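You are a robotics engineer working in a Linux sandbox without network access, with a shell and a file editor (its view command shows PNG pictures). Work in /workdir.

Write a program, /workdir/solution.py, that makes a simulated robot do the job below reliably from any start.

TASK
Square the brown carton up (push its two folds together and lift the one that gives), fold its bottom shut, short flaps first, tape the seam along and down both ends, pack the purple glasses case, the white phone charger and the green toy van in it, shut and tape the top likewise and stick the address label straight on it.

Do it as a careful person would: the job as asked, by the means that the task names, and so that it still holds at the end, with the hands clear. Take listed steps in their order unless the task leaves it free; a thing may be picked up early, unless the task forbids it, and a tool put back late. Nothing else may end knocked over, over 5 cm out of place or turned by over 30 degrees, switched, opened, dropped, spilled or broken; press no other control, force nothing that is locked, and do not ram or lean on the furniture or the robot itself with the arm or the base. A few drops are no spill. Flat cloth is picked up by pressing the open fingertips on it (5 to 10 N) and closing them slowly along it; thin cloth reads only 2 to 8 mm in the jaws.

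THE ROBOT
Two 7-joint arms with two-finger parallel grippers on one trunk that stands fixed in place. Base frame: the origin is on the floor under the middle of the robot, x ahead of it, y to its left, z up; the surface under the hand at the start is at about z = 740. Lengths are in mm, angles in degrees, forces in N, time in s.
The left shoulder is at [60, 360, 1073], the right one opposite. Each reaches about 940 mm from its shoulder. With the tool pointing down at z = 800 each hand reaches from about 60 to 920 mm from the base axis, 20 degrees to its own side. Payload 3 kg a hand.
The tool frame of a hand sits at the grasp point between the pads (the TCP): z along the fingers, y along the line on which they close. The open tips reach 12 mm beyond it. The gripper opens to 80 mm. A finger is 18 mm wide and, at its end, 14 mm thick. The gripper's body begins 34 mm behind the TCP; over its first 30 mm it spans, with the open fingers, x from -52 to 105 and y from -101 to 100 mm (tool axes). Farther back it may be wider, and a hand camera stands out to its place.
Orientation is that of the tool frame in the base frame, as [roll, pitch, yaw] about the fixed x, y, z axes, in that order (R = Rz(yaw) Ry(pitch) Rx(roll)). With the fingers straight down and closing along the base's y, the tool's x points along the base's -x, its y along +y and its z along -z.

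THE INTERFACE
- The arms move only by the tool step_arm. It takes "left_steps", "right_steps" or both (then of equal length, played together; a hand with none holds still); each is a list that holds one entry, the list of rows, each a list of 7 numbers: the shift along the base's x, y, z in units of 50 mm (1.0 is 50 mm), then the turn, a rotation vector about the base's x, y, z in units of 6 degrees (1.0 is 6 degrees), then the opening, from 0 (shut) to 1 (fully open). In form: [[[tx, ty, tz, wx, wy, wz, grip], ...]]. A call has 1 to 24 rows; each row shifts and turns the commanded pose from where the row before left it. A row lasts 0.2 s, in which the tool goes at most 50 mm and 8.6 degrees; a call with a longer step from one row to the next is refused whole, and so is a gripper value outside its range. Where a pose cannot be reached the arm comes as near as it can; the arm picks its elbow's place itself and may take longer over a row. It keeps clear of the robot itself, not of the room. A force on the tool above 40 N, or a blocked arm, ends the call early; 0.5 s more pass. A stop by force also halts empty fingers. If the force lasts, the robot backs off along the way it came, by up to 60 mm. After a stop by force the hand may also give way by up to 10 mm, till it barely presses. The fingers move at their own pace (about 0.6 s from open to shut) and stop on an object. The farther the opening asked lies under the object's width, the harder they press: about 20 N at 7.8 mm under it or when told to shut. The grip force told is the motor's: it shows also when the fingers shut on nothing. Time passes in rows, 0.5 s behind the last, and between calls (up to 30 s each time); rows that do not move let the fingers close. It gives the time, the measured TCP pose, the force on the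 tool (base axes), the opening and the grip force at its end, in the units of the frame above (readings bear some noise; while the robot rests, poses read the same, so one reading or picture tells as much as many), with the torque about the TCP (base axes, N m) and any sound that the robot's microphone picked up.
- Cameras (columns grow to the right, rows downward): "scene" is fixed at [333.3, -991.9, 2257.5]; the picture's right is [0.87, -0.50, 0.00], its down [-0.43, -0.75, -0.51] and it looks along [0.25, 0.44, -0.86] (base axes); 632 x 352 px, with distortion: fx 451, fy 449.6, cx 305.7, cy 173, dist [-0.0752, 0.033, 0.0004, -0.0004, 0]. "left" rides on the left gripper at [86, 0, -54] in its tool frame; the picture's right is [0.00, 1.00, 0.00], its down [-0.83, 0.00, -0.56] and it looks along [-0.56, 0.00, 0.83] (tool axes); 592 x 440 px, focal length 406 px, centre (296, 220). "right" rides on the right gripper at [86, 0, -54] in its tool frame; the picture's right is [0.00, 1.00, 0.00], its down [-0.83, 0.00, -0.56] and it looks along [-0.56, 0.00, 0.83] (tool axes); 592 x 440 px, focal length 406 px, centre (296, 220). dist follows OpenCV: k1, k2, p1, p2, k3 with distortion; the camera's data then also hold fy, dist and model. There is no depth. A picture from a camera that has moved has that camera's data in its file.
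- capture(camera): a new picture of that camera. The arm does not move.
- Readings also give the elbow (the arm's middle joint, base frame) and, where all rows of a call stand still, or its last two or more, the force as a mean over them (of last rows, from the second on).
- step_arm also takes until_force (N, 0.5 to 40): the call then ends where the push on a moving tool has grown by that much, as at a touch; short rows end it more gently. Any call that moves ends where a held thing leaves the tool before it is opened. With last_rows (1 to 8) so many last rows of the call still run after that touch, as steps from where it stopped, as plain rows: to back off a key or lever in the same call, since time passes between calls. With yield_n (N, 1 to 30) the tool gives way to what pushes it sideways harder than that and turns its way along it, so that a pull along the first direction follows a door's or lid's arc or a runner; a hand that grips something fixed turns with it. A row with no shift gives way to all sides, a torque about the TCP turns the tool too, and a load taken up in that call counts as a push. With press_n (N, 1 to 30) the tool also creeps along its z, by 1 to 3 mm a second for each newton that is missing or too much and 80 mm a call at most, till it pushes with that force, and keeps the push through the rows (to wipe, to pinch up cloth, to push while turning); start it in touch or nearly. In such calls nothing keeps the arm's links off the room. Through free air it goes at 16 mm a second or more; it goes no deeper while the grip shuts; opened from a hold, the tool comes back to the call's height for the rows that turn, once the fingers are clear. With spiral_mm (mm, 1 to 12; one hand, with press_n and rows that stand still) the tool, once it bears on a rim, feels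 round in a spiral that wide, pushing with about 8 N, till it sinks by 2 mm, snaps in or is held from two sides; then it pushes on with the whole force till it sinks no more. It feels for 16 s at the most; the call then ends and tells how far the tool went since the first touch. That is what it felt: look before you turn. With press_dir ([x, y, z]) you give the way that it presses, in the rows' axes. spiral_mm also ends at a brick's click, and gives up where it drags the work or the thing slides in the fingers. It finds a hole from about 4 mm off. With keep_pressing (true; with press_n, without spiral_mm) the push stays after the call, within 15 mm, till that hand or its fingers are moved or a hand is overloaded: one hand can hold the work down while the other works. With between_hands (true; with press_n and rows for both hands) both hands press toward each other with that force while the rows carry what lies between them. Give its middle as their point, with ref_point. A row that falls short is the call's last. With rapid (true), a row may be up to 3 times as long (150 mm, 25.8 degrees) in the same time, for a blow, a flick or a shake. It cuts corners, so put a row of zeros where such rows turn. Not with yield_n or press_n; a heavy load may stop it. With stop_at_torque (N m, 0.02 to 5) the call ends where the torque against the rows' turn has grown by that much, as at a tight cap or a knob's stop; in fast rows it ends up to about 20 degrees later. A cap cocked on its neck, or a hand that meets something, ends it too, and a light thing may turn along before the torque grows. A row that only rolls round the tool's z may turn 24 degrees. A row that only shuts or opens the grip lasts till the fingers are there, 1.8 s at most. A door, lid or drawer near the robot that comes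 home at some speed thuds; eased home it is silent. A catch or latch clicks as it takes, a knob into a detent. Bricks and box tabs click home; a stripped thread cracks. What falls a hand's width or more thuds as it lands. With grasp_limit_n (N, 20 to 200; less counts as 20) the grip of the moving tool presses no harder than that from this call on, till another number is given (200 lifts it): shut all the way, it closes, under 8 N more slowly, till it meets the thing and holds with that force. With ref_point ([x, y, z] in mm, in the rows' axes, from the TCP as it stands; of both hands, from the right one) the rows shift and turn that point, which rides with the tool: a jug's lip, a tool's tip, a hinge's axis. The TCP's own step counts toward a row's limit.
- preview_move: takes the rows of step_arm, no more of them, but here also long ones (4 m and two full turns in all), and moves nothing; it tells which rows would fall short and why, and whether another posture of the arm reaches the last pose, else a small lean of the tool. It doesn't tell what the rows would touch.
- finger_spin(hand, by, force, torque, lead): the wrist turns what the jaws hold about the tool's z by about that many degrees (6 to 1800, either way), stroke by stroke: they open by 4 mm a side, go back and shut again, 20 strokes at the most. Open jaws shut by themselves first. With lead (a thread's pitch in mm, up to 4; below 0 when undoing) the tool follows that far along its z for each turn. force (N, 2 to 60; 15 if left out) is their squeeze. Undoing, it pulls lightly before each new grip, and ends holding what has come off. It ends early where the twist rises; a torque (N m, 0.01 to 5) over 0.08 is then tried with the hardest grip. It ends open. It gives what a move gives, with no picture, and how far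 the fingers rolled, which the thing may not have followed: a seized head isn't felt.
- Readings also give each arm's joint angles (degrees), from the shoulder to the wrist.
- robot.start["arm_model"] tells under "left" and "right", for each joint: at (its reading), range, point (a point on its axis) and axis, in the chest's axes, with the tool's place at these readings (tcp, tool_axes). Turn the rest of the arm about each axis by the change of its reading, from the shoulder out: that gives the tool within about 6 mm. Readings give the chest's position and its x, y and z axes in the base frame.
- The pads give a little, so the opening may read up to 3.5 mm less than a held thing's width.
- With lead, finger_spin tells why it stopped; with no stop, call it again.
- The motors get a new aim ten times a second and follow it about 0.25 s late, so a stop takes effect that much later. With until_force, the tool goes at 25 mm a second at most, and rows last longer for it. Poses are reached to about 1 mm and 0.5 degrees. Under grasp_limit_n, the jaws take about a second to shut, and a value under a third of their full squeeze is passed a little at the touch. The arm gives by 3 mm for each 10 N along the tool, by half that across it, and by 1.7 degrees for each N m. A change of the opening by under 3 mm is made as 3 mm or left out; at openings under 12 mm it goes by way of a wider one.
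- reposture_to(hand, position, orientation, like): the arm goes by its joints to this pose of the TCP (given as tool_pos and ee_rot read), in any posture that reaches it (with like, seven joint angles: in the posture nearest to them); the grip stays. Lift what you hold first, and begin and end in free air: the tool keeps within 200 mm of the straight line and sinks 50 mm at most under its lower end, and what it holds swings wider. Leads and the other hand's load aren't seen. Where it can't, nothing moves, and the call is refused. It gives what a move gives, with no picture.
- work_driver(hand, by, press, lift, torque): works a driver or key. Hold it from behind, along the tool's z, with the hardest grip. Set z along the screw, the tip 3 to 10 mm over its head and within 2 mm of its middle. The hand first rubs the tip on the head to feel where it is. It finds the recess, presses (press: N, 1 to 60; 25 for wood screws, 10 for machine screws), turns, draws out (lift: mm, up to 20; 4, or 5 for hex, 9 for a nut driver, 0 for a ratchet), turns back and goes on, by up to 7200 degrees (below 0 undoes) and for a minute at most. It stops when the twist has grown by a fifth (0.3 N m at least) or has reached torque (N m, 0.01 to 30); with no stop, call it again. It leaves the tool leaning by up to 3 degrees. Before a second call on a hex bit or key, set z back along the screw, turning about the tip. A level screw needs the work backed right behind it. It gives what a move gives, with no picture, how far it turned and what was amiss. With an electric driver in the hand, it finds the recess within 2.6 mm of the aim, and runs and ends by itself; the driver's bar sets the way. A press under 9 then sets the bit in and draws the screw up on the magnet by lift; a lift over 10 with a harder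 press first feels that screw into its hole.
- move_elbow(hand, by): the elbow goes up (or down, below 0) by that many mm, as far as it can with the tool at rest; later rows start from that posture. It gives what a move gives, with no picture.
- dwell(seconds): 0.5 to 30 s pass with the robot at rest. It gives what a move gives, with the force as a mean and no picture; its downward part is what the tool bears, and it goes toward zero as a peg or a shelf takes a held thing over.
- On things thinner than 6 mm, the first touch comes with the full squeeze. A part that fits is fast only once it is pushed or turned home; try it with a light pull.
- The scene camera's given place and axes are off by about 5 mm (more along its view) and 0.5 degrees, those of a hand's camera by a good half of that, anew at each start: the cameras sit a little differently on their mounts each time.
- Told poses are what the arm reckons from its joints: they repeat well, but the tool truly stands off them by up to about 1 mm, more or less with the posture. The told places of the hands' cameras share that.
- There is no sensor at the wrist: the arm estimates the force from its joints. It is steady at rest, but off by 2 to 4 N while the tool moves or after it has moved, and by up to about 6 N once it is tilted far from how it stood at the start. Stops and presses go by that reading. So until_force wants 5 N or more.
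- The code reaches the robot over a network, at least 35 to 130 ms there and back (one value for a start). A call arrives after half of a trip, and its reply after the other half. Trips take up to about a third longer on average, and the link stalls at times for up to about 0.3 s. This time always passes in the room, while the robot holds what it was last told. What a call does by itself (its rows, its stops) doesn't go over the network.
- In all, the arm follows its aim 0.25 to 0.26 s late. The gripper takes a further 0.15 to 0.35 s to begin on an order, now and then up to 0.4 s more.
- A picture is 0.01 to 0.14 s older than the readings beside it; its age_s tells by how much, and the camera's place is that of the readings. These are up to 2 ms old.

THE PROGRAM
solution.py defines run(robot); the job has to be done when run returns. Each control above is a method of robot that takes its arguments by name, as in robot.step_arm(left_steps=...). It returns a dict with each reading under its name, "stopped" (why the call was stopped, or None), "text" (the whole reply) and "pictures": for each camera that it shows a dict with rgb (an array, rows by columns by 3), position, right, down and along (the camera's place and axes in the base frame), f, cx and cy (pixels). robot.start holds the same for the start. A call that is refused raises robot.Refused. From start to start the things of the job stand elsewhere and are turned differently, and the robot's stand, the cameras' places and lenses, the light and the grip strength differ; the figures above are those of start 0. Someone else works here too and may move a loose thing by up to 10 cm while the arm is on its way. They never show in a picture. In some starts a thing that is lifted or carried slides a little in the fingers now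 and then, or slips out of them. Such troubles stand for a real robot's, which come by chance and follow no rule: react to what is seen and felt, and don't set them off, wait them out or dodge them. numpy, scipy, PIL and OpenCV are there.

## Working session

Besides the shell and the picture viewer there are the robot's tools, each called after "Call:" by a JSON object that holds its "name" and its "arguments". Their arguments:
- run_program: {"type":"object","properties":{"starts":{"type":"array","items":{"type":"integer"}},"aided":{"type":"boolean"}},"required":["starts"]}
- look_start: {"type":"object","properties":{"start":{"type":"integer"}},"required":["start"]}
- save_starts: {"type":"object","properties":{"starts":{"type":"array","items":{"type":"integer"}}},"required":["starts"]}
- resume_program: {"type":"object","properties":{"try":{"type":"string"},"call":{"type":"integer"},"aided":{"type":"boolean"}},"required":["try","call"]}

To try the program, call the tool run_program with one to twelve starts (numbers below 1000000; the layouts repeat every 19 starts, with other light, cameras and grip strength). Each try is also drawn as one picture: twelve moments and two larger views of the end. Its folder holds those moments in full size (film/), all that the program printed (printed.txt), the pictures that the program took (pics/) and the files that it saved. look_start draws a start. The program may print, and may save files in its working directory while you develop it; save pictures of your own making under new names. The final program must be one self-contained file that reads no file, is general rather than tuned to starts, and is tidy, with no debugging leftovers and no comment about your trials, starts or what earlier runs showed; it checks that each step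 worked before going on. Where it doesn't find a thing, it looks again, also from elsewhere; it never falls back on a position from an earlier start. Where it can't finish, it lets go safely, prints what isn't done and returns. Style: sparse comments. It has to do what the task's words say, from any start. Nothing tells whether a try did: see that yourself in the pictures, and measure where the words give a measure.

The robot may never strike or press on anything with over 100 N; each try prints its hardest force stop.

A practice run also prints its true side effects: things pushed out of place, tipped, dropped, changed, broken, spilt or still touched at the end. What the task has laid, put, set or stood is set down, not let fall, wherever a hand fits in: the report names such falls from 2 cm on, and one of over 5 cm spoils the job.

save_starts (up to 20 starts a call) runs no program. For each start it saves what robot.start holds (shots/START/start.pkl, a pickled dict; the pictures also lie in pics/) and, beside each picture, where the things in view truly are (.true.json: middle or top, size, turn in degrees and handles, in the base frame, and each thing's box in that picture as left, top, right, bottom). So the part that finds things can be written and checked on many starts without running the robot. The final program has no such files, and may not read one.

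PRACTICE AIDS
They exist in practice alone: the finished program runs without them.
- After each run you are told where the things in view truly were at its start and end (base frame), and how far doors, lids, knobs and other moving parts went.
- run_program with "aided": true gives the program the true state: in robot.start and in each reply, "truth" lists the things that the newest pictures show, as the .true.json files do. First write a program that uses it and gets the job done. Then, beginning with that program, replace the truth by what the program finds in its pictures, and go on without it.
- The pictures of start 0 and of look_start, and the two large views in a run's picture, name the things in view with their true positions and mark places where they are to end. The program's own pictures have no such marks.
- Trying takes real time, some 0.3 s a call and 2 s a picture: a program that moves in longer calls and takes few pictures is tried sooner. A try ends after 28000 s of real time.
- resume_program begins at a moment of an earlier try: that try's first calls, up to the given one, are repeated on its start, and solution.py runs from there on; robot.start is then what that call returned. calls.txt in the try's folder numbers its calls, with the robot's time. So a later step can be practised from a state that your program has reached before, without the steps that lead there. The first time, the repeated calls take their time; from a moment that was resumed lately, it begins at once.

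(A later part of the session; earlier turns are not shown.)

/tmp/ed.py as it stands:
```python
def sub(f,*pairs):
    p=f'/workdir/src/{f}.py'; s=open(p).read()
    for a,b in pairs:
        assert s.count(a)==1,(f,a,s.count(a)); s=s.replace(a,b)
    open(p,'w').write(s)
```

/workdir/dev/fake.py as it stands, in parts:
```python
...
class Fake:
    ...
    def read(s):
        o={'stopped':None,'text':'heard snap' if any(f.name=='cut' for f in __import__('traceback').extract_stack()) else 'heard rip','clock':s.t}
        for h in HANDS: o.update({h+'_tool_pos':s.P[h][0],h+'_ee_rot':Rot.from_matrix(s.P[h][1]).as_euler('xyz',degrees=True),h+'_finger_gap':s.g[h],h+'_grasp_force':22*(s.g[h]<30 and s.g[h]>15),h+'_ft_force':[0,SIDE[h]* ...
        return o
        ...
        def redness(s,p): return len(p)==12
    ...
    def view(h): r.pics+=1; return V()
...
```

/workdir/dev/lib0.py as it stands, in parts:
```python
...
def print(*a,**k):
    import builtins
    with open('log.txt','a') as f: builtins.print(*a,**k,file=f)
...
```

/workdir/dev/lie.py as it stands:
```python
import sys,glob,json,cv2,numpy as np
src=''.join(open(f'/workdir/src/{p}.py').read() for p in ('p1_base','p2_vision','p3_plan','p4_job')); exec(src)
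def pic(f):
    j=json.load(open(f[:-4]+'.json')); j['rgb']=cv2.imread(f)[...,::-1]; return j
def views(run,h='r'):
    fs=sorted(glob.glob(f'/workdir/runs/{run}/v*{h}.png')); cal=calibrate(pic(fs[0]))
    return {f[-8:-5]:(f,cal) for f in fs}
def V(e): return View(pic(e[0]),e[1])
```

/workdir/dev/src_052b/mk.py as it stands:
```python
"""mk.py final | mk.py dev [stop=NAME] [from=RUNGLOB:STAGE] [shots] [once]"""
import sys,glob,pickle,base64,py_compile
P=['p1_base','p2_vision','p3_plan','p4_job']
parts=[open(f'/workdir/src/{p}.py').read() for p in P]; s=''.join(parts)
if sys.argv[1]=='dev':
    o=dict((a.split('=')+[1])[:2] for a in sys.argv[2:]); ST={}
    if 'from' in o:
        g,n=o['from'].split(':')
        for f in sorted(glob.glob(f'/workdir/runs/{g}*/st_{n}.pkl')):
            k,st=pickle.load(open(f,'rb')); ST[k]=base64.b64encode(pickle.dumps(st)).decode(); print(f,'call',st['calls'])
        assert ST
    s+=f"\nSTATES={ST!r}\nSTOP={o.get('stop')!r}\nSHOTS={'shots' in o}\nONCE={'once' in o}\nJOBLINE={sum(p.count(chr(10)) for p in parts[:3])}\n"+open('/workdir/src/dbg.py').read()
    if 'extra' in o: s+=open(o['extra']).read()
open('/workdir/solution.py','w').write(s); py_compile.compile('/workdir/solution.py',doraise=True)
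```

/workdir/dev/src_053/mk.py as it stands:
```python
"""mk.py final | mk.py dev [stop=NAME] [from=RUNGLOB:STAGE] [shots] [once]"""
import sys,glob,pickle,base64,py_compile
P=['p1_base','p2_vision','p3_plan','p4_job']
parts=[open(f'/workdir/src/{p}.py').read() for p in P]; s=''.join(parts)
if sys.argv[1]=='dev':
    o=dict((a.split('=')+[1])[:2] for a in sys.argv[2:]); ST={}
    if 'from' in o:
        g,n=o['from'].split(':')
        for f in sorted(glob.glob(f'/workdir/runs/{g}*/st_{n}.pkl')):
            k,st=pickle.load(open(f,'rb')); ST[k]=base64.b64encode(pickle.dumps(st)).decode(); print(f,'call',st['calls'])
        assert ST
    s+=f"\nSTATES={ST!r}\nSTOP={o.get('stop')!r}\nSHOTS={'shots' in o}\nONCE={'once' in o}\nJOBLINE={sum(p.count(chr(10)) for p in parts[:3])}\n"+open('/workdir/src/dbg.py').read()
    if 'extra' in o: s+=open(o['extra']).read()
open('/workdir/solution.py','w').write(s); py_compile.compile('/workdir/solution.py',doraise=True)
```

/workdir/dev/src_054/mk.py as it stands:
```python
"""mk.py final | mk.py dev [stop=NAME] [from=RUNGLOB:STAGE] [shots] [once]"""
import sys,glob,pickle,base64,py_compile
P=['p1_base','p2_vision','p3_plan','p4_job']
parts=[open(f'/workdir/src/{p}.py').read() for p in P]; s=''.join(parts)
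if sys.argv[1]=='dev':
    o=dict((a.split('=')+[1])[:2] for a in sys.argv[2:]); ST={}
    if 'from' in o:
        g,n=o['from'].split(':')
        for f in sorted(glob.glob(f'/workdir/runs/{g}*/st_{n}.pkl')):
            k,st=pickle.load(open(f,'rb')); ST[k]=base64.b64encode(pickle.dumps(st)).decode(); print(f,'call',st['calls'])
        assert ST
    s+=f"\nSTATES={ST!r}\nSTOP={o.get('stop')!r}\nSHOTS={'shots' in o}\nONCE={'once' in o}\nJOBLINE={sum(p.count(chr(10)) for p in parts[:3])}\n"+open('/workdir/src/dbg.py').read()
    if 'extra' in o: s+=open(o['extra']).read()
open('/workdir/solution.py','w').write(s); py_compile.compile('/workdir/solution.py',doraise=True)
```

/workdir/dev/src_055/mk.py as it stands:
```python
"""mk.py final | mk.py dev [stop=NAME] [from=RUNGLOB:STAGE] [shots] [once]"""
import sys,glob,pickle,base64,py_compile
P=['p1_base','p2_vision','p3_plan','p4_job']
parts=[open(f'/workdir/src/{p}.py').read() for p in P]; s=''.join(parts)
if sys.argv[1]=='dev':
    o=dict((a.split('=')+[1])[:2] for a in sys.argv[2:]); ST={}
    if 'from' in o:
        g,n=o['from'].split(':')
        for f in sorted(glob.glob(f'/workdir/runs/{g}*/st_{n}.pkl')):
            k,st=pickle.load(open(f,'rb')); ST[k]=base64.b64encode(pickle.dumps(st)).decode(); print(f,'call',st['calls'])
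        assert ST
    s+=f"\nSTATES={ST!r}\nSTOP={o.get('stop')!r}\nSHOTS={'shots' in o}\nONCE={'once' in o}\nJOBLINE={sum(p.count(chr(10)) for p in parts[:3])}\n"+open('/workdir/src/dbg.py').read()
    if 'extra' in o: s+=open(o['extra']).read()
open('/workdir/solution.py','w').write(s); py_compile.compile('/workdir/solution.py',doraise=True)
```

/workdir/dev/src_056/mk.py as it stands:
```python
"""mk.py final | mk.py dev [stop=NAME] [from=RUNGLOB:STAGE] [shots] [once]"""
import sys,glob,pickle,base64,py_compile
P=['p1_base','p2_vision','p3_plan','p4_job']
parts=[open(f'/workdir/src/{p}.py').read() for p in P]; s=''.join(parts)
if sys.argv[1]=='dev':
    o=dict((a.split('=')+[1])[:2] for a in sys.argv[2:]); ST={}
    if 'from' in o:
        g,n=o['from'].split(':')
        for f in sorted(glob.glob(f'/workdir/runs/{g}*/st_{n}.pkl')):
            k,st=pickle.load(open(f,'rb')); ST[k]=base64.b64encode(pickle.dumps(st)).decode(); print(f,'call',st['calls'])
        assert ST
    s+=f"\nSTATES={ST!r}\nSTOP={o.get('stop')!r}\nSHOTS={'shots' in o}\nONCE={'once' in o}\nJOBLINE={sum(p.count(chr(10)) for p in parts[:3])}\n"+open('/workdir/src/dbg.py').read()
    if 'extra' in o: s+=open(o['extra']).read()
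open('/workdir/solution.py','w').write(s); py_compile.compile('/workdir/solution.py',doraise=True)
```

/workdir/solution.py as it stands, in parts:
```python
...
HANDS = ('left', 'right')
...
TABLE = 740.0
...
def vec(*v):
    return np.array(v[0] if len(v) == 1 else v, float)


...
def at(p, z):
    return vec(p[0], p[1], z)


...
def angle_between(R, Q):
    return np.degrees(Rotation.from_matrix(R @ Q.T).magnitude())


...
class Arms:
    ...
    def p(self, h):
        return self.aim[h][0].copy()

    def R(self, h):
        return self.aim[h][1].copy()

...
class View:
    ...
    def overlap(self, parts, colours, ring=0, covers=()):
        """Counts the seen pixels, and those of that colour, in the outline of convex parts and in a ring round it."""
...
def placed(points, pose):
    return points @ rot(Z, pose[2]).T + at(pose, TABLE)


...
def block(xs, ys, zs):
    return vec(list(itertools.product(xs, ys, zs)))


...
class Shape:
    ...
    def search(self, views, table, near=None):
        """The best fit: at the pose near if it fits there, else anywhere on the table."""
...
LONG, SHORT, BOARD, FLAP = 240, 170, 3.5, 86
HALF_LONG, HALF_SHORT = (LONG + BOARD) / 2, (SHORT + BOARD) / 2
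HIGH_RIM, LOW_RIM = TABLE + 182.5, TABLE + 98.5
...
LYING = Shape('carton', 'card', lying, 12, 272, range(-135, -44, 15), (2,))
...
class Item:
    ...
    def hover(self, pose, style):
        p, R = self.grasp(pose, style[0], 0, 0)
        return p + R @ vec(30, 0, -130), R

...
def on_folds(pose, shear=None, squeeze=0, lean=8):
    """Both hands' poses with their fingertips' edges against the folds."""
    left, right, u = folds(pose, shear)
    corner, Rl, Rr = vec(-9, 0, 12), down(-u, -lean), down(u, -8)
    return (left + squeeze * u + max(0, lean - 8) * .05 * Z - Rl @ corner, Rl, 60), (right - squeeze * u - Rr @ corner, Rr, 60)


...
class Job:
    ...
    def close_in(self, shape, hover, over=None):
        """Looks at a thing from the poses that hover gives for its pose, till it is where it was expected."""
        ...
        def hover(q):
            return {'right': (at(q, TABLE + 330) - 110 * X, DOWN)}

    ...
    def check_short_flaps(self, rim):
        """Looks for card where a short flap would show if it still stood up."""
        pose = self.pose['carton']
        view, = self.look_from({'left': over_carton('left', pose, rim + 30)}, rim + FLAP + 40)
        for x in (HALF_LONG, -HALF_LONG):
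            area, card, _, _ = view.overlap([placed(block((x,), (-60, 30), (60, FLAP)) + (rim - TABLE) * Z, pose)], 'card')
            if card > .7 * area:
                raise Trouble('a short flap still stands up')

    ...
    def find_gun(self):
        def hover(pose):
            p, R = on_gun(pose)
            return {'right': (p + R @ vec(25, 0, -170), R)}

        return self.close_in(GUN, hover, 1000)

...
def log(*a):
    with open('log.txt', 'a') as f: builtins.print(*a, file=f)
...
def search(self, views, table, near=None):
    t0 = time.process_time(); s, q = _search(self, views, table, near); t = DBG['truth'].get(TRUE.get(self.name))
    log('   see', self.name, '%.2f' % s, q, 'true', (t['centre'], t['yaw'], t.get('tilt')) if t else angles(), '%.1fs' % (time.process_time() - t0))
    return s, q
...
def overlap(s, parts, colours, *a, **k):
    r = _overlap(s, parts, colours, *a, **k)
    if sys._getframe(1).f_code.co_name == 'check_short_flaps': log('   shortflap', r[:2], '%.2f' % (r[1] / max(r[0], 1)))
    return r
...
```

View /workdir/pics/m.png

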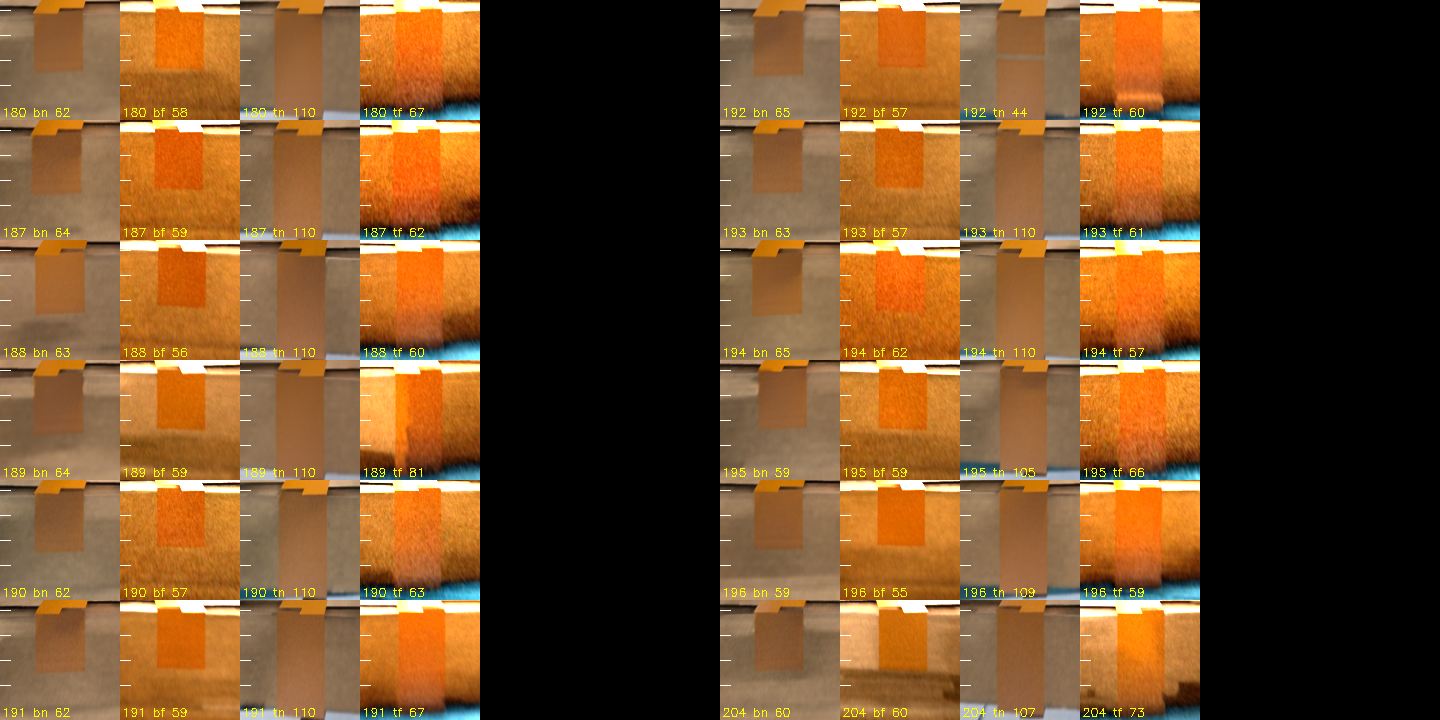

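```bash
cd /workdir; cat > /tmp/t_sf.py <<'EOF'
exec(open('/workdir/dev/lie.py').read())
import re
for run in ('056_start187','056_start189','056_start196'):
    L=open(f'/workdir/runs/{run}/log.txt').read().split('== fold_top_short_flaps\n')[1].split('\n')
    n=int(L[0].split()[0]); pose=vec([float(x) for x in re.search(r'\[(.*?)\]',L[1]).group(1).split()])
    v=V(views(run,'l')['%03d'%(n+1)])
    print(run,[v.overlap([placed(block((x,), (-60, 30), (60, FLAP)) + (LOW_RIM - TABLE) * Z, pose)], 'card')[:2] for x in (HALF_LONG,-HALF_LONG)])
EOF
python3 /tmp/t_sf.py; python3 src/mk.py final; wc solution.py; python3 -m pyflakes solution.py 2>&1 | head; awk 'length>130' solution.py | wc -l; grep -n "#" solution.py; python3 - <<'EOF'
import re,ast
s=open('/workdir/solution.py').read(); t=ast.parse(s)
names=set()
for n in ast.walk(t):
    if isinstance(n,(ast.FunctionDef,ast.ClassDef)): names.add(n.name)
    elif isinstance(n,ast.Name) and isinstance(n.ctx,ast.Store): names.add(n.id)
    elif isinstance(n,ast.Attribute) and isinstance(n.ctx,ast.Store): names.add(n.attr)
    elif isinstance(n,ast.arg): names.add(n.arg)
print('once:',[n for n in names if len(re.findall(r'\b'+n+r'\b',s))<2])
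for f in ast.walk(t):
    if isinstance(f,ast.FunctionDef):
        st={n.id for n in ast.walk(f) if isinstance(n,ast.Name) and isinstance(n.ctx,ast.Store)}|{a.arg for a in f.args.args}
        ld={n.id for n in ast.walk(f) if isinstance(n,ast.Name) and isinstance(n.ctx,ast.Load)}
        if st-ld-{'_','self'}: print(f.name,st-ld-{'_','self'})
EOF
grep -n "open(\|print(\|truth" solution.py
```

```text
 1765 11090 84282 solution.py
python3.13: No module named pyflakes
3
218:# ---------------------------------------------------------------- seeing
224:# The ranges of hue, of saturation and of brightness, the table's being 1.
452:# The carton: lengths between its creases, its board, and its pivots' heights when it stands on its flaps or its bottom.
509:# The tape gun as it lies on its side plate, from the hub of its roll; x toward its nose.
548:# ---------------------------------------------------------------- room for the hands
564:# Rounded blocks in a thing's own frame: x, y, length, width, bottom, top, corner radius.
719:# ---------------------------------------------------------------- the job
810:        # What stands out above the usual height has slid through the fingers.
844:    # ------------------------------------------------------------ looking
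915:        # At a distant site the tape gun reaches the far end only if the seam is turned toward its arm.
918:    # ------------------------------------------------------------ carrying things
995:    # ------------------------------------------------------------ squaring the carton up
1123:    # ------------------------------------------------------------ folding
1252:    # ------------------------------------------------------------ taping
1384:    # ------------------------------------------------------------ after the gun has slipped
1460:    # ------------------------------------------------------------ packing
1630:    # ------------------------------------------------------------ labelling
1691:    # ------------------------------------------------------------ the whole
once: ['CAMERA_PLACE']
covers {'pose', 'view'}
708:def place_to_open(pose, others, near_edge):
984:        taken = place_to_open(carton, fixed, self.near_edge)
985:        opened = place_to_open(vec(*taken[:2], -90, taken[3]), fixed, self.near_edge)
1020:            goal = place_to_open(self.pose['carton'], self.others(), self.near_edge)
1763:            print(f'Stopped: {trouble}. Not done:', ', '.join(name for name, _ in steps[i:]))
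1765:    print('The carton is packed, taped and labelled.')Traceback (most recent call last):
  File "/tmp/t_sf.py", line 5, in <module>
    n=int(L[0].split()[0]); pose=vec([float(x) for x in re.search(r'\[(.*?)\]',L[1]).group(1).split()])
                                                        ^^^^^^^^^^^^^^^^^^^^^^^^^^^^^^^^^^
AttributeError: 'NoneType' object has no attribute 'group'
```

```bash
cd /workdir; sed -i 's/re.search(r.\\\[(.\*?)\\\]., *L\[1\])/XX/' /tmp/t_sf.py; cat > /tmp/t_sf.py <<'EOF'
exec(open('/workdir/dev/lie.py').read())
import re
for run in ('056_start187','056_start189','056_start196'):
    L=open(f'/workdir/runs/{run}/log.txt').read().split('== fold_top_short_flaps\n')[1].split('\n')
    i=next(i for i,l in enumerate(L) if 'see carton' in l)
    n=int(L[i-1].split()[0]); pose=vec([float(x) for x in re.search(r'\[(.*?)\]',L[i]).group(1).split()])
    v=V(views(run,'l')['%03d'%(n+1)])
    print(run,[v.overlap([placed(block((x,), (-60, 30), (60, FLAP)) + (LOW_RIM - TABLE) * Z, pose)], 'card')[:2] for x in (HALF_LONG,-HALF_LONG)])
EOF
python3 /tmp/t_sf.py; awk 'length>130 {print FILENAME": "FNR": "$0}' src/p[1-4]*.py; grep -n CAMERA_PLACE src/*.py dev/*.py
```

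```text
056_start187 [array([891., 887.]), array([699., 680.])]
056_start189 [array([816., 815.]), array([546., 512.])]
056_start196 [array([830., 830.]), array([694., 525.])]
src/p1_base.py: 143:                 n = max(n, least or 1, int(np.ceil(max(np.linalg.norm(p - self.p(h)) / step, angle_between(R, self.R(h)) / turn))))
src/p4_job.py: 282:         return self.close_in(LYING, lambda q: {h: (at(p, TABLE + 190), R) for h, (p, R, _) in zip(HANDS, on_folds(q, squeeze=-10))},
src/p4_job.py: 658:             tape, card = (view.redness(wall + block((0,), ys, (-14, -20, -26, -32)) @ G.T) for ys in ((-8, 0, 8), (-62, -50, 50, 62)))
src/p2_vision.py:5:CAMERA_PLACE = vec(86, 0, -54)
```

```bash
cd /workdir; cat > /tmp/e57.py <<'EOF'
exec(open('/tmp/ed.py').read())
sub('p2_vision',("CAMERA_PLACE = vec(86, 0, -54)\n",""))
sub('p1_base',("""                n = max(n, least or 1, int(np.ceil(max(np.linalg.norm(p - self.p(h)) / step, angle_between(R, self.R(h)) / turn))))
""","""                needed = max(np.linalg.norm(p - self.p(h)) / step, angle_between(R, self.R(h)) / turn)
                n = max(n, least or 1, int(np.ceil(needed)))
"""))
sub('p4_job',("""        return self.close_in(LYING, lambda q: {h: (at(p, TABLE + 190), R) for h, (p, R, _) in zip(HANDS, on_folds(q, squeeze=-10))},
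                             TABLE + 150)
""","""        def hover(pose):
            return {h: (at(p, TABLE + 190), R) for h, (p, R, _) in zip(HANDS, on_folds(pose, squeeze=-10))}

        return self.close_in(LYING, hover, TABLE + 150)
"""),
("""            tape, card = (view.redness(wall + block((0,), ys, (-14, -20, -26, -32)) @ G.T) for ys in ((-8, 0, 8), (-62, -50, 50, 62)))
""","""            tape, card = (view.redness(wall + block((0,), ys, (-14, -20, -26, -32)) @ G.T)
                          for ys in ((-8, 0, 8), (-62, -50, 50, 62)))
"""),
("if card > .7 * area:","if card > .5 * area:"))
EOF
python3 /tmp/e57.py; python3 dev/fake.py noik 3 14 | grep -e layout -e TROUBLE -e times -e Error; cp -r src dev/src_057; python3 src/mk.py final; cp solution.py dev/final_057.py; md5sum solution.py
```

```text
layout 3
  times [3, 36, 55, 65, 22, 112, 25, 18, 46, 47, 61, 53, 23, 111, 18, 43] 736 calls 304 pics 64
layout 14
  times [2, 17, 47, 64, 22, 140, 25, 18, 48, 55, 65, 51, 23, 139, 18, 42] 776 calls 321 pics 66
9b6ccb9351856f0aeffec3e312c49c78  solution.py
```

Call:
{"name": "run_program", "arguments": {"starts": [1000,1001,1002,1003,1004,1005,1006,1007,1008,1009,1010,1011]}}

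```text
start 1000: the program ran to its end; ended at 761 s after 354 calls; force stops 0; side effects: none; picture: runs/057_start1000/film.png
truly, at the start (base frame, mm): brown carton middle [670.0, -220.0, 742.0], turned -92.0 degrees; purple glasses case middle [660.0, -13.0, 758.0], turned 12.0 degrees; brown carton inside top [626.0, -218.0, 828.0], turned -92.0 degrees; white phone charger middle [681.0, 91.0, 754.0], turned 157.0 degrees; green toy van middle [654.0, 221.0, 759.0], turned -148.0 degrees; address label middle [864.0, 43.0, 815.0], turned -73.0 degrees; brown carton back wall middle [663.0, -389.0, 752.0], turned to 178.0 degrees (shut 90.0, open 0.0); brown carton back bottom flap middle [569.0, -385.0, 752.0], turned to 0.0 degrees (shut 90.0, open 0.0); brown carton front bottom flap middle [576.0, -215.0, 742.0], turned to 0.0 degrees (shut 90.0, open 0.0); brown carton left wall middle [672.0, -184.0, 749.0], turned to 2.0 degrees (shut 90.0, open 0.0); brown carton left bottom flap middle [582.0, -181.0, 749.0], turned to 0.0 degrees (shut 90.0, open 0.0); brown carton back top flap middle [756.0, -393.0, 752.0], turned to 0.0 degrees (shut 90.0, open 0.0); brown carton front top flap middle [764.0, -224.0, 742.0], turned to 0.0 degrees (shut 90.0, open 0.0); brown carton left top flap middle [761.0, -188.0, 749.0], turned to 0.0 degrees (shut 90.0, open 0.0); label feeder middle [889.0, 51.0, 777.0], turned -73.0 degrees
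truly, at the end (base frame, mm): brown carton middle [651.0, -263.0, 792.0], turned -180.0 degrees; address label middle [644.0, -218.0, 845.0], turned -89.0 degrees; brown carton back top flap middle [645.0, -132.0, 843.0], turned to 90.2 degrees (shut 90.0, open 0.0); brown carton right top flap middle [569.0, -174.0, 839.0], turned to 89.9 degrees (shut 90.0, open 0.0); brown carton front top flap middle [651.0, -220.0, 843.0], turned to 90.2 degrees (shut 90.0, open 0.0); brown carton left top flap middle [727.0, -177.0, 839.0], turned to 89.9 degrees (shut 90.0, open 0.0); brown carton back wall middle [645.0, -89.0, 792.0], turned to 92.2 degrees (shut 90.0, open 0.0); brown carton right wall middle [526.0, -176.0, 792.0], turned to 87.8 degrees (shut 90.0, open 0.0); brown carton left wall middle [770.0, -176.0, 792.0], turned to 87.8 degrees (shut 90.0, open 0.0); red tape gun middle [820.0, -570.0, 769.0], turned 27.0 degrees; label feeder middle [889.0, 50.0, 777.0], turned -73.0 degrees
truly, parts that move: brown carton back wall turns from 90 (shut) to 0 (open) degrees: 178 at the start, 46 to 178 on the way, 92.2 at the end; brown carton back bottom flap turns from 90 (shut) to 0 (open) degrees: 0 at the start, -12 to 90.3 on the way, 90 at the end; brown carton front bottom flap turns from 90 (shut) to 0 (open) degrees: 0 at the start, -0.1 to 90.3 on the way, 90 at the end; brown carton left wall turns from 90 (shut) to 0 (open) degrees: 2 at the start, 2 to 134 on the way, 87.8 at the end; brown carton left bottom flap turns from 90 (shut) to 0 (open) degrees: 0 at the start, -58.1 to 159.8 on the way, 89.7 at the end; brown carton back top flap turns from 90 (shut) to 0 (open) degrees: 0 at the start, -60.9 to 90.3 on the way, 90.2 at the end; brown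 carton front top flap turns from 90 (shut) to 0 (open) degrees: 0 at the start, -44.2 to 90.3 on the way, 90.2 at the end; brown carton left top flap turns from 90 (shut) to 0 (open) degrees: 0 at the start, -1.3 to 124.4 on the way, 89.9 at the end
The carton is packed, taped and labelled.

start 1001: the program ran to its end; ended at 772 s after 367 calls; force stops 0; side effects: none; picture: runs/057_start1001/film.png
truly, at the start (base frame, mm): purple glasses case middle [659.0, 89.0, 758.0], turned 126.0 degrees; brown carton inside top [693.0, -164.0, 828.0], turned -111.0 degrees; white phone charger middle [743.0, 290.0, 754.0], turned -79.0 degrees; green toy van middle [632.0, 232.0, 759.0], turned -151.0 degrees; address label middle [797.0, 100.0, 815.0], turned -96.0 degrees; brown carton back bottom flap middle [587.0, -305.0, 752.0], turned to 0.0 degrees (shut 90.0, open 0.0); brown carton front bottom flap middle [647.0, -146.0, 742.0], turned to 0.0 degrees (shut 90.0, open 0.0); brown carton left bottom flap middle [663.0, -115.0, 749.0], turned to 0.0 degrees (shut 90.0, open 0.0); label feeder middle [823.0, 98.0, 777.0], turned -96.0 degrees; brown carton back wall middle [675.0, -338.0, 752.0], turned to 178.0 degrees (shut 90.0, open 0.0); brown carton left wall middle [747.0, -147.0, 749.0], turned to 2.0 degrees (shut 90.0, open 0.0); brown carton back top flap middle [762.0, -372.0, 752.0], turned to 0.0 degrees (shut 90.0, open 0.0); brown carton front top flap middle [822.0, -213.0, 742.0], turned to 0.0 degrees (shut 90.0, open 0.0); brown carton left top flap middle [831.0, -178.0, 749.0], turned to 0.0 degrees (shut 90.0, open 0.0)
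truly, at the end (base frame, mm): brown carton middle [649.0, -215.0, 792.0], turned -180.0 degrees; address label middle [641.0, -168.0, 845.0], turned -89.0 degrees; brown carton back top flap middle [643.0, -85.0, 843.0], turned to 90.2 degrees (shut 90.0, open 0.0); brown carton right top flap middle [567.0, -127.0, 839.0], turned to 89.9 degrees (shut 90.0, open 0.0); brown carton front top flap middle [648.0, -172.0, 843.0], turned to 90.2 degrees (shut 90.0, open 0.0); brown carton left top flap middle [724.0, -129.0, 839.0], turned to 89.9 degrees (shut 90.0, open 0.0); brown carton back wall middle [643.0, -42.0, 792.0], turned to 91.8 degrees (shut 90.0, open 0.0); brown carton right wall middle [524.0, -129.0, 792.0], turned to 88.2 degrees (shut 90.0, open 0.0); brown carton left wall middle [767.0, -128.0, 792.0], turned to 88.2 degrees (shut 90.0, open 0.0); label feeder middle [823.0, 98.0, 777.0], turned -96.0 degrees
truly, parts that move: brown carton back bottom flap turns from 90 (shut) to 0 (open) degrees: 0 at the start, -12.2 to 90.3 on the way, 90 at the end; brown carton front bottom flap turns from 90 (shut) to 0 (open) degrees: 0 at the start, -0.3 to 90.3 on the way, 90 at the end; brown carton left bottom flap turns from 90 (shut) to 0 (open) degrees: 0 at the start, -57.9 to 160 on the way, 89.7 at the end; brown carton back wall turns from 90 (shut) to 0 (open) degrees: 178 at the start, 45.2 to 178 on the way, 91.8 at the end; brown carton left wall turns from 90 (shut) to 0 (open) degrees: 2 at the start, 2 to 134.8 on the way, 88.2 at the end; brown carton back top flap turns from 90 (shut) to 0 (open) degrees: 0 at the start, -60.7 to 90.3 on the way, 90.2 at the end; brown carton front top flap turns from 90 (shut) to 0 (open) degrees: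 0 at the start, -45.2 to 90.3 on the way, 90.2 at the end; brown carton left top flap turns from 90 (shut) to 0 (open) degrees: 0 at the start, -2.7 to 124.5 on the way, 89.9 at the end
The carton is packed, taped and labelled.

start 1002: the program ran to its end; ended at 797 s after 379 calls; force stops 0; side effects: none; picture: runs/057_start1002/film.png
truly, at the start (base frame, mm): brown carton middle [687.0, -119.0, 742.0], turned -85.0 degrees; purple glasses case middle [726.0, 109.0, 758.0], turned -27.0 degrees; brown carton inside top [642.0, -123.0, 828.0], turned -85.0 degrees; white phone charger middle [753.0, 244.0, 754.0], turned -110.0 degrees; green toy van middle [836.0, 256.0, 759.0], turned 99.0 degrees; address label middle [952.0, 202.0, 815.0], turned -100.0 degrees; brown carton front bottom flap middle [593.0, -127.0, 742.0], turned to 0.0 degrees (shut 90.0, open 0.0); brown carton left bottom flap middle [594.0, -91.0, 749.0], turned to 0.0 degrees (shut 90.0, open 0.0); brown carton back bottom flap middle [607.0, -296.0, 752.0], turned to 0.0 degrees (shut 90.0, open 0.0); brown carton left wall middle [684.0, -84.0, 749.0], turned to 2.0 degrees (shut 90.0, open 0.0); brown carton back wall middle [701.0, -288.0, 752.0], turned to 178.0 degrees (shut 90.0, open 0.0); brown carton right wall middle [704.0, -323.0, 745.0], turned to 2.0 degrees (shut 90.0, open 0.0); brown carton left top flap middle [773.0, -76.0, 749.0], turned to 0.0 degrees (shut 90.0, open 0.0); brown carton front top flap middle [780.0, -111.0, 742.0], turned to 0.0 degrees (shut 90.0, open 0.0); brown carton back top flap middle [794.0, -280.0, 752.0], turned to 0.0 degrees (shut 90.0, open 0.0)
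truly, at the end (base frame, mm): brown carton middle [670.0, -216.0, 792.0], turned 174.0 degrees; address label middle [664.0, -172.0, 845.0], turned -96.0 degrees; brown carton back top flap middle [677.0, -86.0, 843.0], turned to 90.2 degrees (shut 90.0, open 0.0); brown carton right top flap middle [598.0, -121.0, 839.0], turned to 89.9 degrees (shut 90.0, open 0.0); brown carton front top flap middle [674.0, -173.0, 843.0], turned to 90.2 degrees (shut 90.0, open 0.0); brown carton back wall middle [682.0, -43.0, 792.0], turned to 91.8 degrees (shut 90.0, open 0.0); brown carton left top flap middle [754.0, -138.0, 839.0], turned to 89.9 degrees (shut 90.0, open 0.0); brown carton right wall middle [554.0, -117.0, 792.0], turned to 88.2 degrees (shut 90.0, open 0.0); brown carton left wall middle [797.0, -141.0, 792.0], turned to 88.2 degrees (shut 90.0, open 0.0)
truly, parts that move: brown carton front bottom flap turns from 90 (shut) to 0 (open) degrees: 0 at the start, 0 to 90.3 on the way, 90 at the end; brown carton left bottom flap turns from 90 (shut) to 0 (open) degrees: 0 at the start, -58.1 to 162.9 on the way, 89.7 at the end; brown carton back bottom flap turns from 90 (shut) to 0 (open) degrees: 0 at the start, -27.7 to 90.3 on the way, 90 at the end; brown carton left wall turns from 90 (shut) to 0 (open) degrees: 2 at the start, 2 to 133.6 on the way, 88.2 at the end; brown carton back wall turns from 90 (shut) to 0 (open) degrees: 178 at the start, 46.4 to 178 on the way, 91.8 at the end; brown carton right wall turns from 90 (shut) to 0 (open) degrees: 2 at the start, 2 to 133.6 on the way, 88.2 at the end; brown carton left top flap turns from 90 (shut) to 0 (open) degrees: 0 at the start, -1.4 to 122.4 on the way, 89.9 at the end; brown carton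 front top flap turns from 90 (shut) to 0 (open) degrees: 0 at the start, -44.7 to 90.3 on the way, 90.2 at the end
The carton is packed, taped and labelled.

start 1003: the program ran to its end; ended at 757 s after 356 calls; force stops 0; side effects: none; picture: runs/057_start1003/film.png
truly, at the start (base frame, mm): brown carton middle [735.0, -235.0, 742.0], turned -90.0 degrees; purple glasses case middle [675.0, -45.0, 758.0], turned 2.0 degrees; brown carton inside top [690.0, -235.0, 828.0], turned -90.0 degrees; white phone charger middle [695.0, 33.0, 754.0], turned 5.0 degrees; green toy van middle [696.0, 146.0, 759.0], turned 132.0 degrees; address label middle [875.0, 5.0, 815.0], turned -90.0 degrees; brown carton back bottom flap middle [641.0, -405.0, 752.0], turned to 0.0 degrees (shut 90.0, open 0.0); brown carton front bottom flap middle [641.0, -235.0, 742.0], turned to 0.0 degrees (shut 90.0, open 0.0); brown carton left bottom flap middle [645.0, -200.0, 749.0], turned to 0.0 degrees (shut 90.0, open 0.0); brown carton back wall middle [735.0, -405.0, 752.0], turned to 178.0 degrees (shut 90.0, open 0.0); brown carton left wall middle [735.0, -200.0, 749.0], turned to 2.0 degrees (shut 90.0, open 0.0); brown carton back top flap middle [829.0, -405.0, 752.0], turned to 0.0 degrees (shut 90.0, open 0.0)
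truly, at the end (base frame, mm): brown carton middle [648.0, -244.0, 792.0], turned -180.0 degrees; address label middle [640.0, -198.0, 845.0], turned -90.0 degrees; brown carton back top flap middle [643.0, -113.0, 843.0], turned to 90.2 degrees (shut 90.0, open 0.0); brown carton right top flap middle [567.0, -156.0, 839.0], turned to 89.9 degrees (shut 90.0, open 0.0); brown carton front top flap middle [648.0, -201.0, 843.0], turned to 90.2 degrees (shut 90.0, open 0.0); brown carton left top flap middle [724.0, -158.0, 839.0], turned to 89.9 degrees (shut 90.0, open 0.0); brown carton back wall middle [643.0, -70.0, 792.0], turned to 91.7 degrees (shut 90.0, open 0.0); brown carton right wall middle [523.0, -157.0, 792.0], turned to 88.3 degrees (shut 90.0, open 0.0); brown carton left wall middle [767.0, -157.0, 792.0], turned to 88.3 degrees (shut 90.0, open 0.0); label feeder middle [901.0, 4.0, 777.0], turned -90.0 degrees
truly, parts that move: brown carton back bottom flap turns from 90 (shut) to 0 (open) degrees: 0 at the start, -22.3 to 90.3 on the way, 90 at the end; brown carton front bottom flap turns from 90 (shut) to 0 (open) degrees: 0 at the start, -0.4 to 90.3 on the way, 90 at the end; brown carton left bottom flap turns from 90 (shut) to 0 (open) degrees: 0 at the start, -58 to 160.9 on the way, 89.7 at the end; brown carton back wall turns from 90 (shut) to 0 (open) degrees: 178 at the start, 45.5 to 178 on the way, 91.7 at the end; brown carton left wall turns from 90 (shut) to 0 (open) degrees: 2 at the start, 2 to 134.5 on the way, 88.3 at the end; brown carton back top flap turns from 90 (shut) to 0 (open) degrees: 0 at the start, -60.7 to 90.3 on the way, 90.2 at the end; brown carton left top flap turns from 90 (shut) to 0 (open) degrees: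 0 at the start, -1.5 to 124.6 on the way, 89.9 at the end; brown carton front top flap turns from 90 (shut) to 0 (open) degrees: 0 at the start, -44.4 to 90.3 on the way, 90.2 at the end
The carton is packed, taped and labelled.

start 1004: the program ran to its end; ended at 896 s after 434 calls; force stops 0; side effects: none; picture: runs/057_start1004/film.png
truly, at the start (base frame, mm): brown carton middle [693.0, -227.0, 742.0], turned -64.0 degrees; purple glasses case middle [657.0, -10.0, 758.0], turned -11.0 degrees; brown carton inside top [653.0, -246.0, 828.0], turned -64.0 degrees; white phone charger middle [638.0, 228.0, 754.0], turned 46.0 degrees; green toy van middle [722.0, 131.0, 759.0], turned 5.0 degrees; address label middle [843.0, 54.0, 815.0], turned -120.0 degrees; brown carton left bottom flap middle [597.0, -235.0, 749.0], turned to 0.0 degrees (shut 90.0, open 0.0); brown carton front bottom flap middle [609.0, -268.0, 742.0], turned to 0.0 degrees (shut 90.0, open 0.0); brown carton back bottom flap middle [684.0, -420.0, 752.0], turned to 0.0 degrees (shut 90.0, open 0.0); brown carton left wall middle [677.0, -195.0, 749.0], turned to 2.0 degrees (shut 90.0, open 0.0); brown carton right bottom flap middle [703.0, -450.0, 745.0], turned to -0.0 degrees (shut 90.0, open 0.0); brown carton back wall middle [768.0, -379.0, 752.0], turned to 178.0 degrees (shut 90.0, open 0.0); label feeder middle [866.0, 41.0, 777.0], turned -120.0 degrees; brown carton left top flap middle [758.0, -155.0, 749.0], turned to 0.0 degrees (shut 90.0, open 0.0); brown carton front top flap middle [777.0, -185.0, 742.0], turned to 0.0 degrees (shut 90.0, open 0.0)
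truly, at the end (base frame, mm): brown carton middle [645.0, -216.0, 792.0], turned -180.0 degrees; address label middle [633.0, -174.0, 845.0], turned -90.0 degrees; brown carton back top flap middle [642.0, -85.0, 843.0], turned to 90.2 degrees (shut 90.0, open 0.0); brown carton right top flap middle [564.0, -129.0, 839.0], turned to 89.9 degrees (shut 90.0, open 0.0); brown carton front top flap middle [644.0, -173.0, 843.0], turned to 90.2 degrees (shut 90.0, open 0.0); brown carton left top flap middle [722.0, -129.0, 839.0], turned to 89.9 degrees (shut 90.0, open 0.0); brown carton back wall middle [642.0, -42.0, 792.0], turned to 90.9 degrees (shut 90.0, open 0.0); brown carton right wall middle [521.0, -129.0, 792.0], turned to 89.1 degrees (shut 90.0, open 0.0); brown carton left wall middle [765.0, -129.0, 792.0], turned to 89.1 degrees (shut 90.0, open 0.0); label feeder middle [866.0, 41.0, 777.0], turned -120.0 degrees
truly, parts that move: brown carton left bottom flap turns from 90 (shut) to 0 (open) degrees: 0 at the start, -58.1 to 162.4 on the way, 89.7 at the end; brown carton front bottom flap turns from 90 (shut) to 0 (open) degrees: 0 at the start, -1.2 to 90.3 on the way, 90 at the end; brown carton back bottom flap turns from 90 (shut) to 0 (open) degrees: 0 at the start, -13.4 to 90.4 on the way, 90 at the end; brown carton left wall turns from 90 (shut) to 0 (open) degrees: 2 at the start, 2 to 134.5 on the way, 89.1 at the end; brown carton right bottom flap turns from 90 (shut) to 0 (open) degrees: -0 at the start, -30.9 to 162.7 on the way, 89.7 at the end; brown carton back wall turns from 90 (shut) to 0 (open) degrees: 178 at the start, 45.5 to 178 on the way, 90.9 at the end; brown carton left top flap turns from 90 (shut) to 0 (open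) degrees: 0 at the start, -1.5 to 123.6 on the way, 89.9 at the end; brown carton front top flap turns from 90 (shut) to 0 (open) degrees: 0 at the start, -44.4 to 90.3 on the way, 90.2 at the end
The carton is packed, taped and labelled.

start 1005: the program ran to its end; ended at 819 s after 387 calls; force stops 0; side effects: none; picture: runs/057_start1005/film.png
truly, at the start (base frame, mm): brown carton middle [735.0, -285.0, 742.0], turned -90.0 degrees; purple glasses case middle [737.0, 104.0, 758.0], turned -166.0 degrees; brown carton inside top [690.0, -285.0, 828.0], turned -90.0 degrees; white phone charger middle [680.0, -72.0, 754.0], turned -105.0 degrees; green toy van middle [781.0, -38.0, 759.0], turned -9.0 degrees; address label middle [875.0, -45.0, 815.0], turned -90.0 degrees; brown carton back bottom flap middle [641.0, -455.0, 752.0], turned to 0.0 degrees (shut 90.0, open 0.0); brown carton right bottom flap middle [645.0, -490.0, 745.0], turned to -0.0 degrees (shut 90.0, open 0.0); brown carton front bottom flap middle [641.0, -285.0, 742.0], turned to 0.0 degrees (shut 90.0, open 0.0); brown carton left bottom flap middle [645.0, -250.0, 749.0], turned to 0.0 degrees (shut 90.0, open 0.0); brown carton back wall middle [735.0, -455.0, 752.0], turned to 178.0 degrees (shut 90.0, open 0.0); brown carton right wall middle [735.0, -491.0, 745.0], turned to 2.0 degrees (shut 90.0, open 0.0); brown carton left wall middle [735.0, -250.0, 749.0], turned to 2.0 degrees (shut 90.0, open 0.0); brown carton back top flap middle [829.0, -455.0, 752.0], turned to 0.0 degrees (shut 90.0, open 0.0); brown carton right top flap middle [825.0, -490.0, 745.0], turned to -0.0 degrees (shut 90.0, open 0.0); brown carton front top flap middle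 [829.0, -285.0, 742.0], turned to 0.0 degrees (shut 90.0, open 0.0)
truly, at the end (base frame, mm): brown carton middle [645.0, -293.0, 792.0], turned -180.0 degrees; address label middle [638.0, -246.0, 845.0], turned -90.0 degrees; brown carton back top flap middle [640.0, -162.0, 843.0], turned to 90.2 degrees (shut 90.0, open 0.0); brown carton right top flap middle [564.0, -205.0, 839.0], turned to 89.9 degrees (shut 90.0, open 0.0); brown carton front top flap middle [645.0, -250.0, 843.0], turned to 90.2 degrees (shut 90.0, open 0.0); brown carton left top flap middle [721.0, -207.0, 839.0], turned to 89.9 degrees (shut 90.0, open 0.0); brown carton back wall middle [640.0, -119.0, 792.0], turned to 91.7 degrees (shut 90.0, open 0.0); brown carton right wall middle [521.0, -206.0, 792.0], turned to 88.3 degrees (shut 90.0, open 0.0); brown carton left wall middle [765.0, -206.0, 792.0], turned to 88.3 degrees (shut 90.0, open 0.0); label feeder middle [901.0, -46.0, 777.0], turned -90.0 degrees
truly, parts that move: brown carton back bottom flap turns from 90 (shut) to 0 (open) degrees: 0 at the start, -14.6 to 90.3 on the way, 90 at the end; brown carton right bottom flap turns from 90 (shut) to 0 (open) degrees: -0 at the start, -31.3 to 164.1 on the way, 89.7 at the end; brown carton front bottom flap turns from 90 (shut) to 0 (open) degrees: 0 at the start, -0.1 to 90.3 on the way, 90 at the end; brown carton left bottom flap turns from 90 (shut) to 0 (open) degrees: 0 at the start, -58 to 161.4 on the way, 89.7 at the end; brown carton back wall turns from 90 (shut) to 0 (open) degrees: 178 at the start, 46.1 to 178 on the way, 91.7 at the end; brown carton right wall turns from 90 (shut) to 0 (open) degrees: 2 at the start, 2 to 133.9 on the way, 88.3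 at the end; brown carton left wall turns from 90 (shut) to 0 (open) degrees: 2 at the start, 2 to 133.9 on the way, 88.3 at the end; brown carton back top flap turns from 90 (shut) to 0 (open) degrees: 0 at the start, -60.9 to 90.3 on the way, 90.2 at the end
The carton is packed, taped and labelled.

start 1006: the program ran to its end; ended at 844 s after 405 calls; force stops 0; side effects: none; picture: runs/057_start1006/film.png
truly, at the start (base frame, mm): brown carton middle [702.0, -265.0, 742.0], turned -80.0 degrees; purple glasses case middle [759.0, -34.0, 758.0], turned 22.0 degrees; brown carton inside top [658.0, -272.0, 828.0], turned -80.0 degrees; white phone charger middle [594.0, -55.0, 754.0], turned 34.0 degrees; green toy van middle [735.0, 140.0, 759.0], turned 68.0 degrees; address label middle [892.0, 64.0, 815.0], turned -90.0 degrees; brown carton front bottom flap middle [609.0, -280.0, 742.0], turned to 0.0 degrees (shut 90.0, open 0.0); brown carton left bottom flap middle [607.0, -245.0, 749.0], turned to 0.0 degrees (shut 90.0, open 0.0); brown carton back bottom flap middle [638.0, -448.0, 752.0], turned to 0.0 degrees (shut 90.0, open 0.0); brown carton right bottom flap middle [647.0, -482.0, 745.0], turned to -0.0 degrees (shut 90.0, open 0.0); brown carton left wall middle [696.0, -230.0, 749.0], turned to 2.0 degrees (shut 90.0, open 0.0); brown carton back wall middle [730.0, -432.0, 752.0], turned to 178.0 degrees (shut 90.0, open 0.0); brown carton left top flap middle [785.0, -215.0, 749.0], turned to 0.0 degrees (shut 90.0, open 0.0); brown carton front top flap middle [794.0, -249.0, 742.0], turned to 0.0 degrees (shut 90.0, open 0.0); brown carton back top flap middle [823.0, -416.0, 752.0], turned to 0.0 degrees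 (shut 90.0, open 0.0)
truly, at the end (base frame, mm): brown carton middle [659.0, -215.0, 792.0], turned 174.0 degrees; address label middle [657.0, -174.0, 845.0], turned -97.0 degrees; brown carton back top flap middle [670.0, -85.0, 843.0], turned to 90.2 degrees (shut 90.0, open 0.0); brown carton right top flap middle [589.0, -119.0, 839.0], turned to 89.9 degrees (shut 90.0, open 0.0); brown carton front top flap middle [664.0, -172.0, 843.0], turned to 90.2 degrees (shut 90.0, open 0.0); brown carton back wall middle [674.0, -42.0, 792.0], turned to 91.2 degrees (shut 90.0, open 0.0); brown carton left top flap middle [745.0, -137.0, 839.0], turned to 89.9 degrees (shut 90.0, open 0.0); brown carton right wall middle [546.0, -116.0, 792.0], turned to 88.8 degrees (shut 90.0, open 0.0); brown carton left wall middle [788.0, -141.0, 792.0], turned to 88.8 degrees (shut 90.0, open 0.0); label feeder middle [919.0, 64.0, 777.0], turned -89.0 degrees
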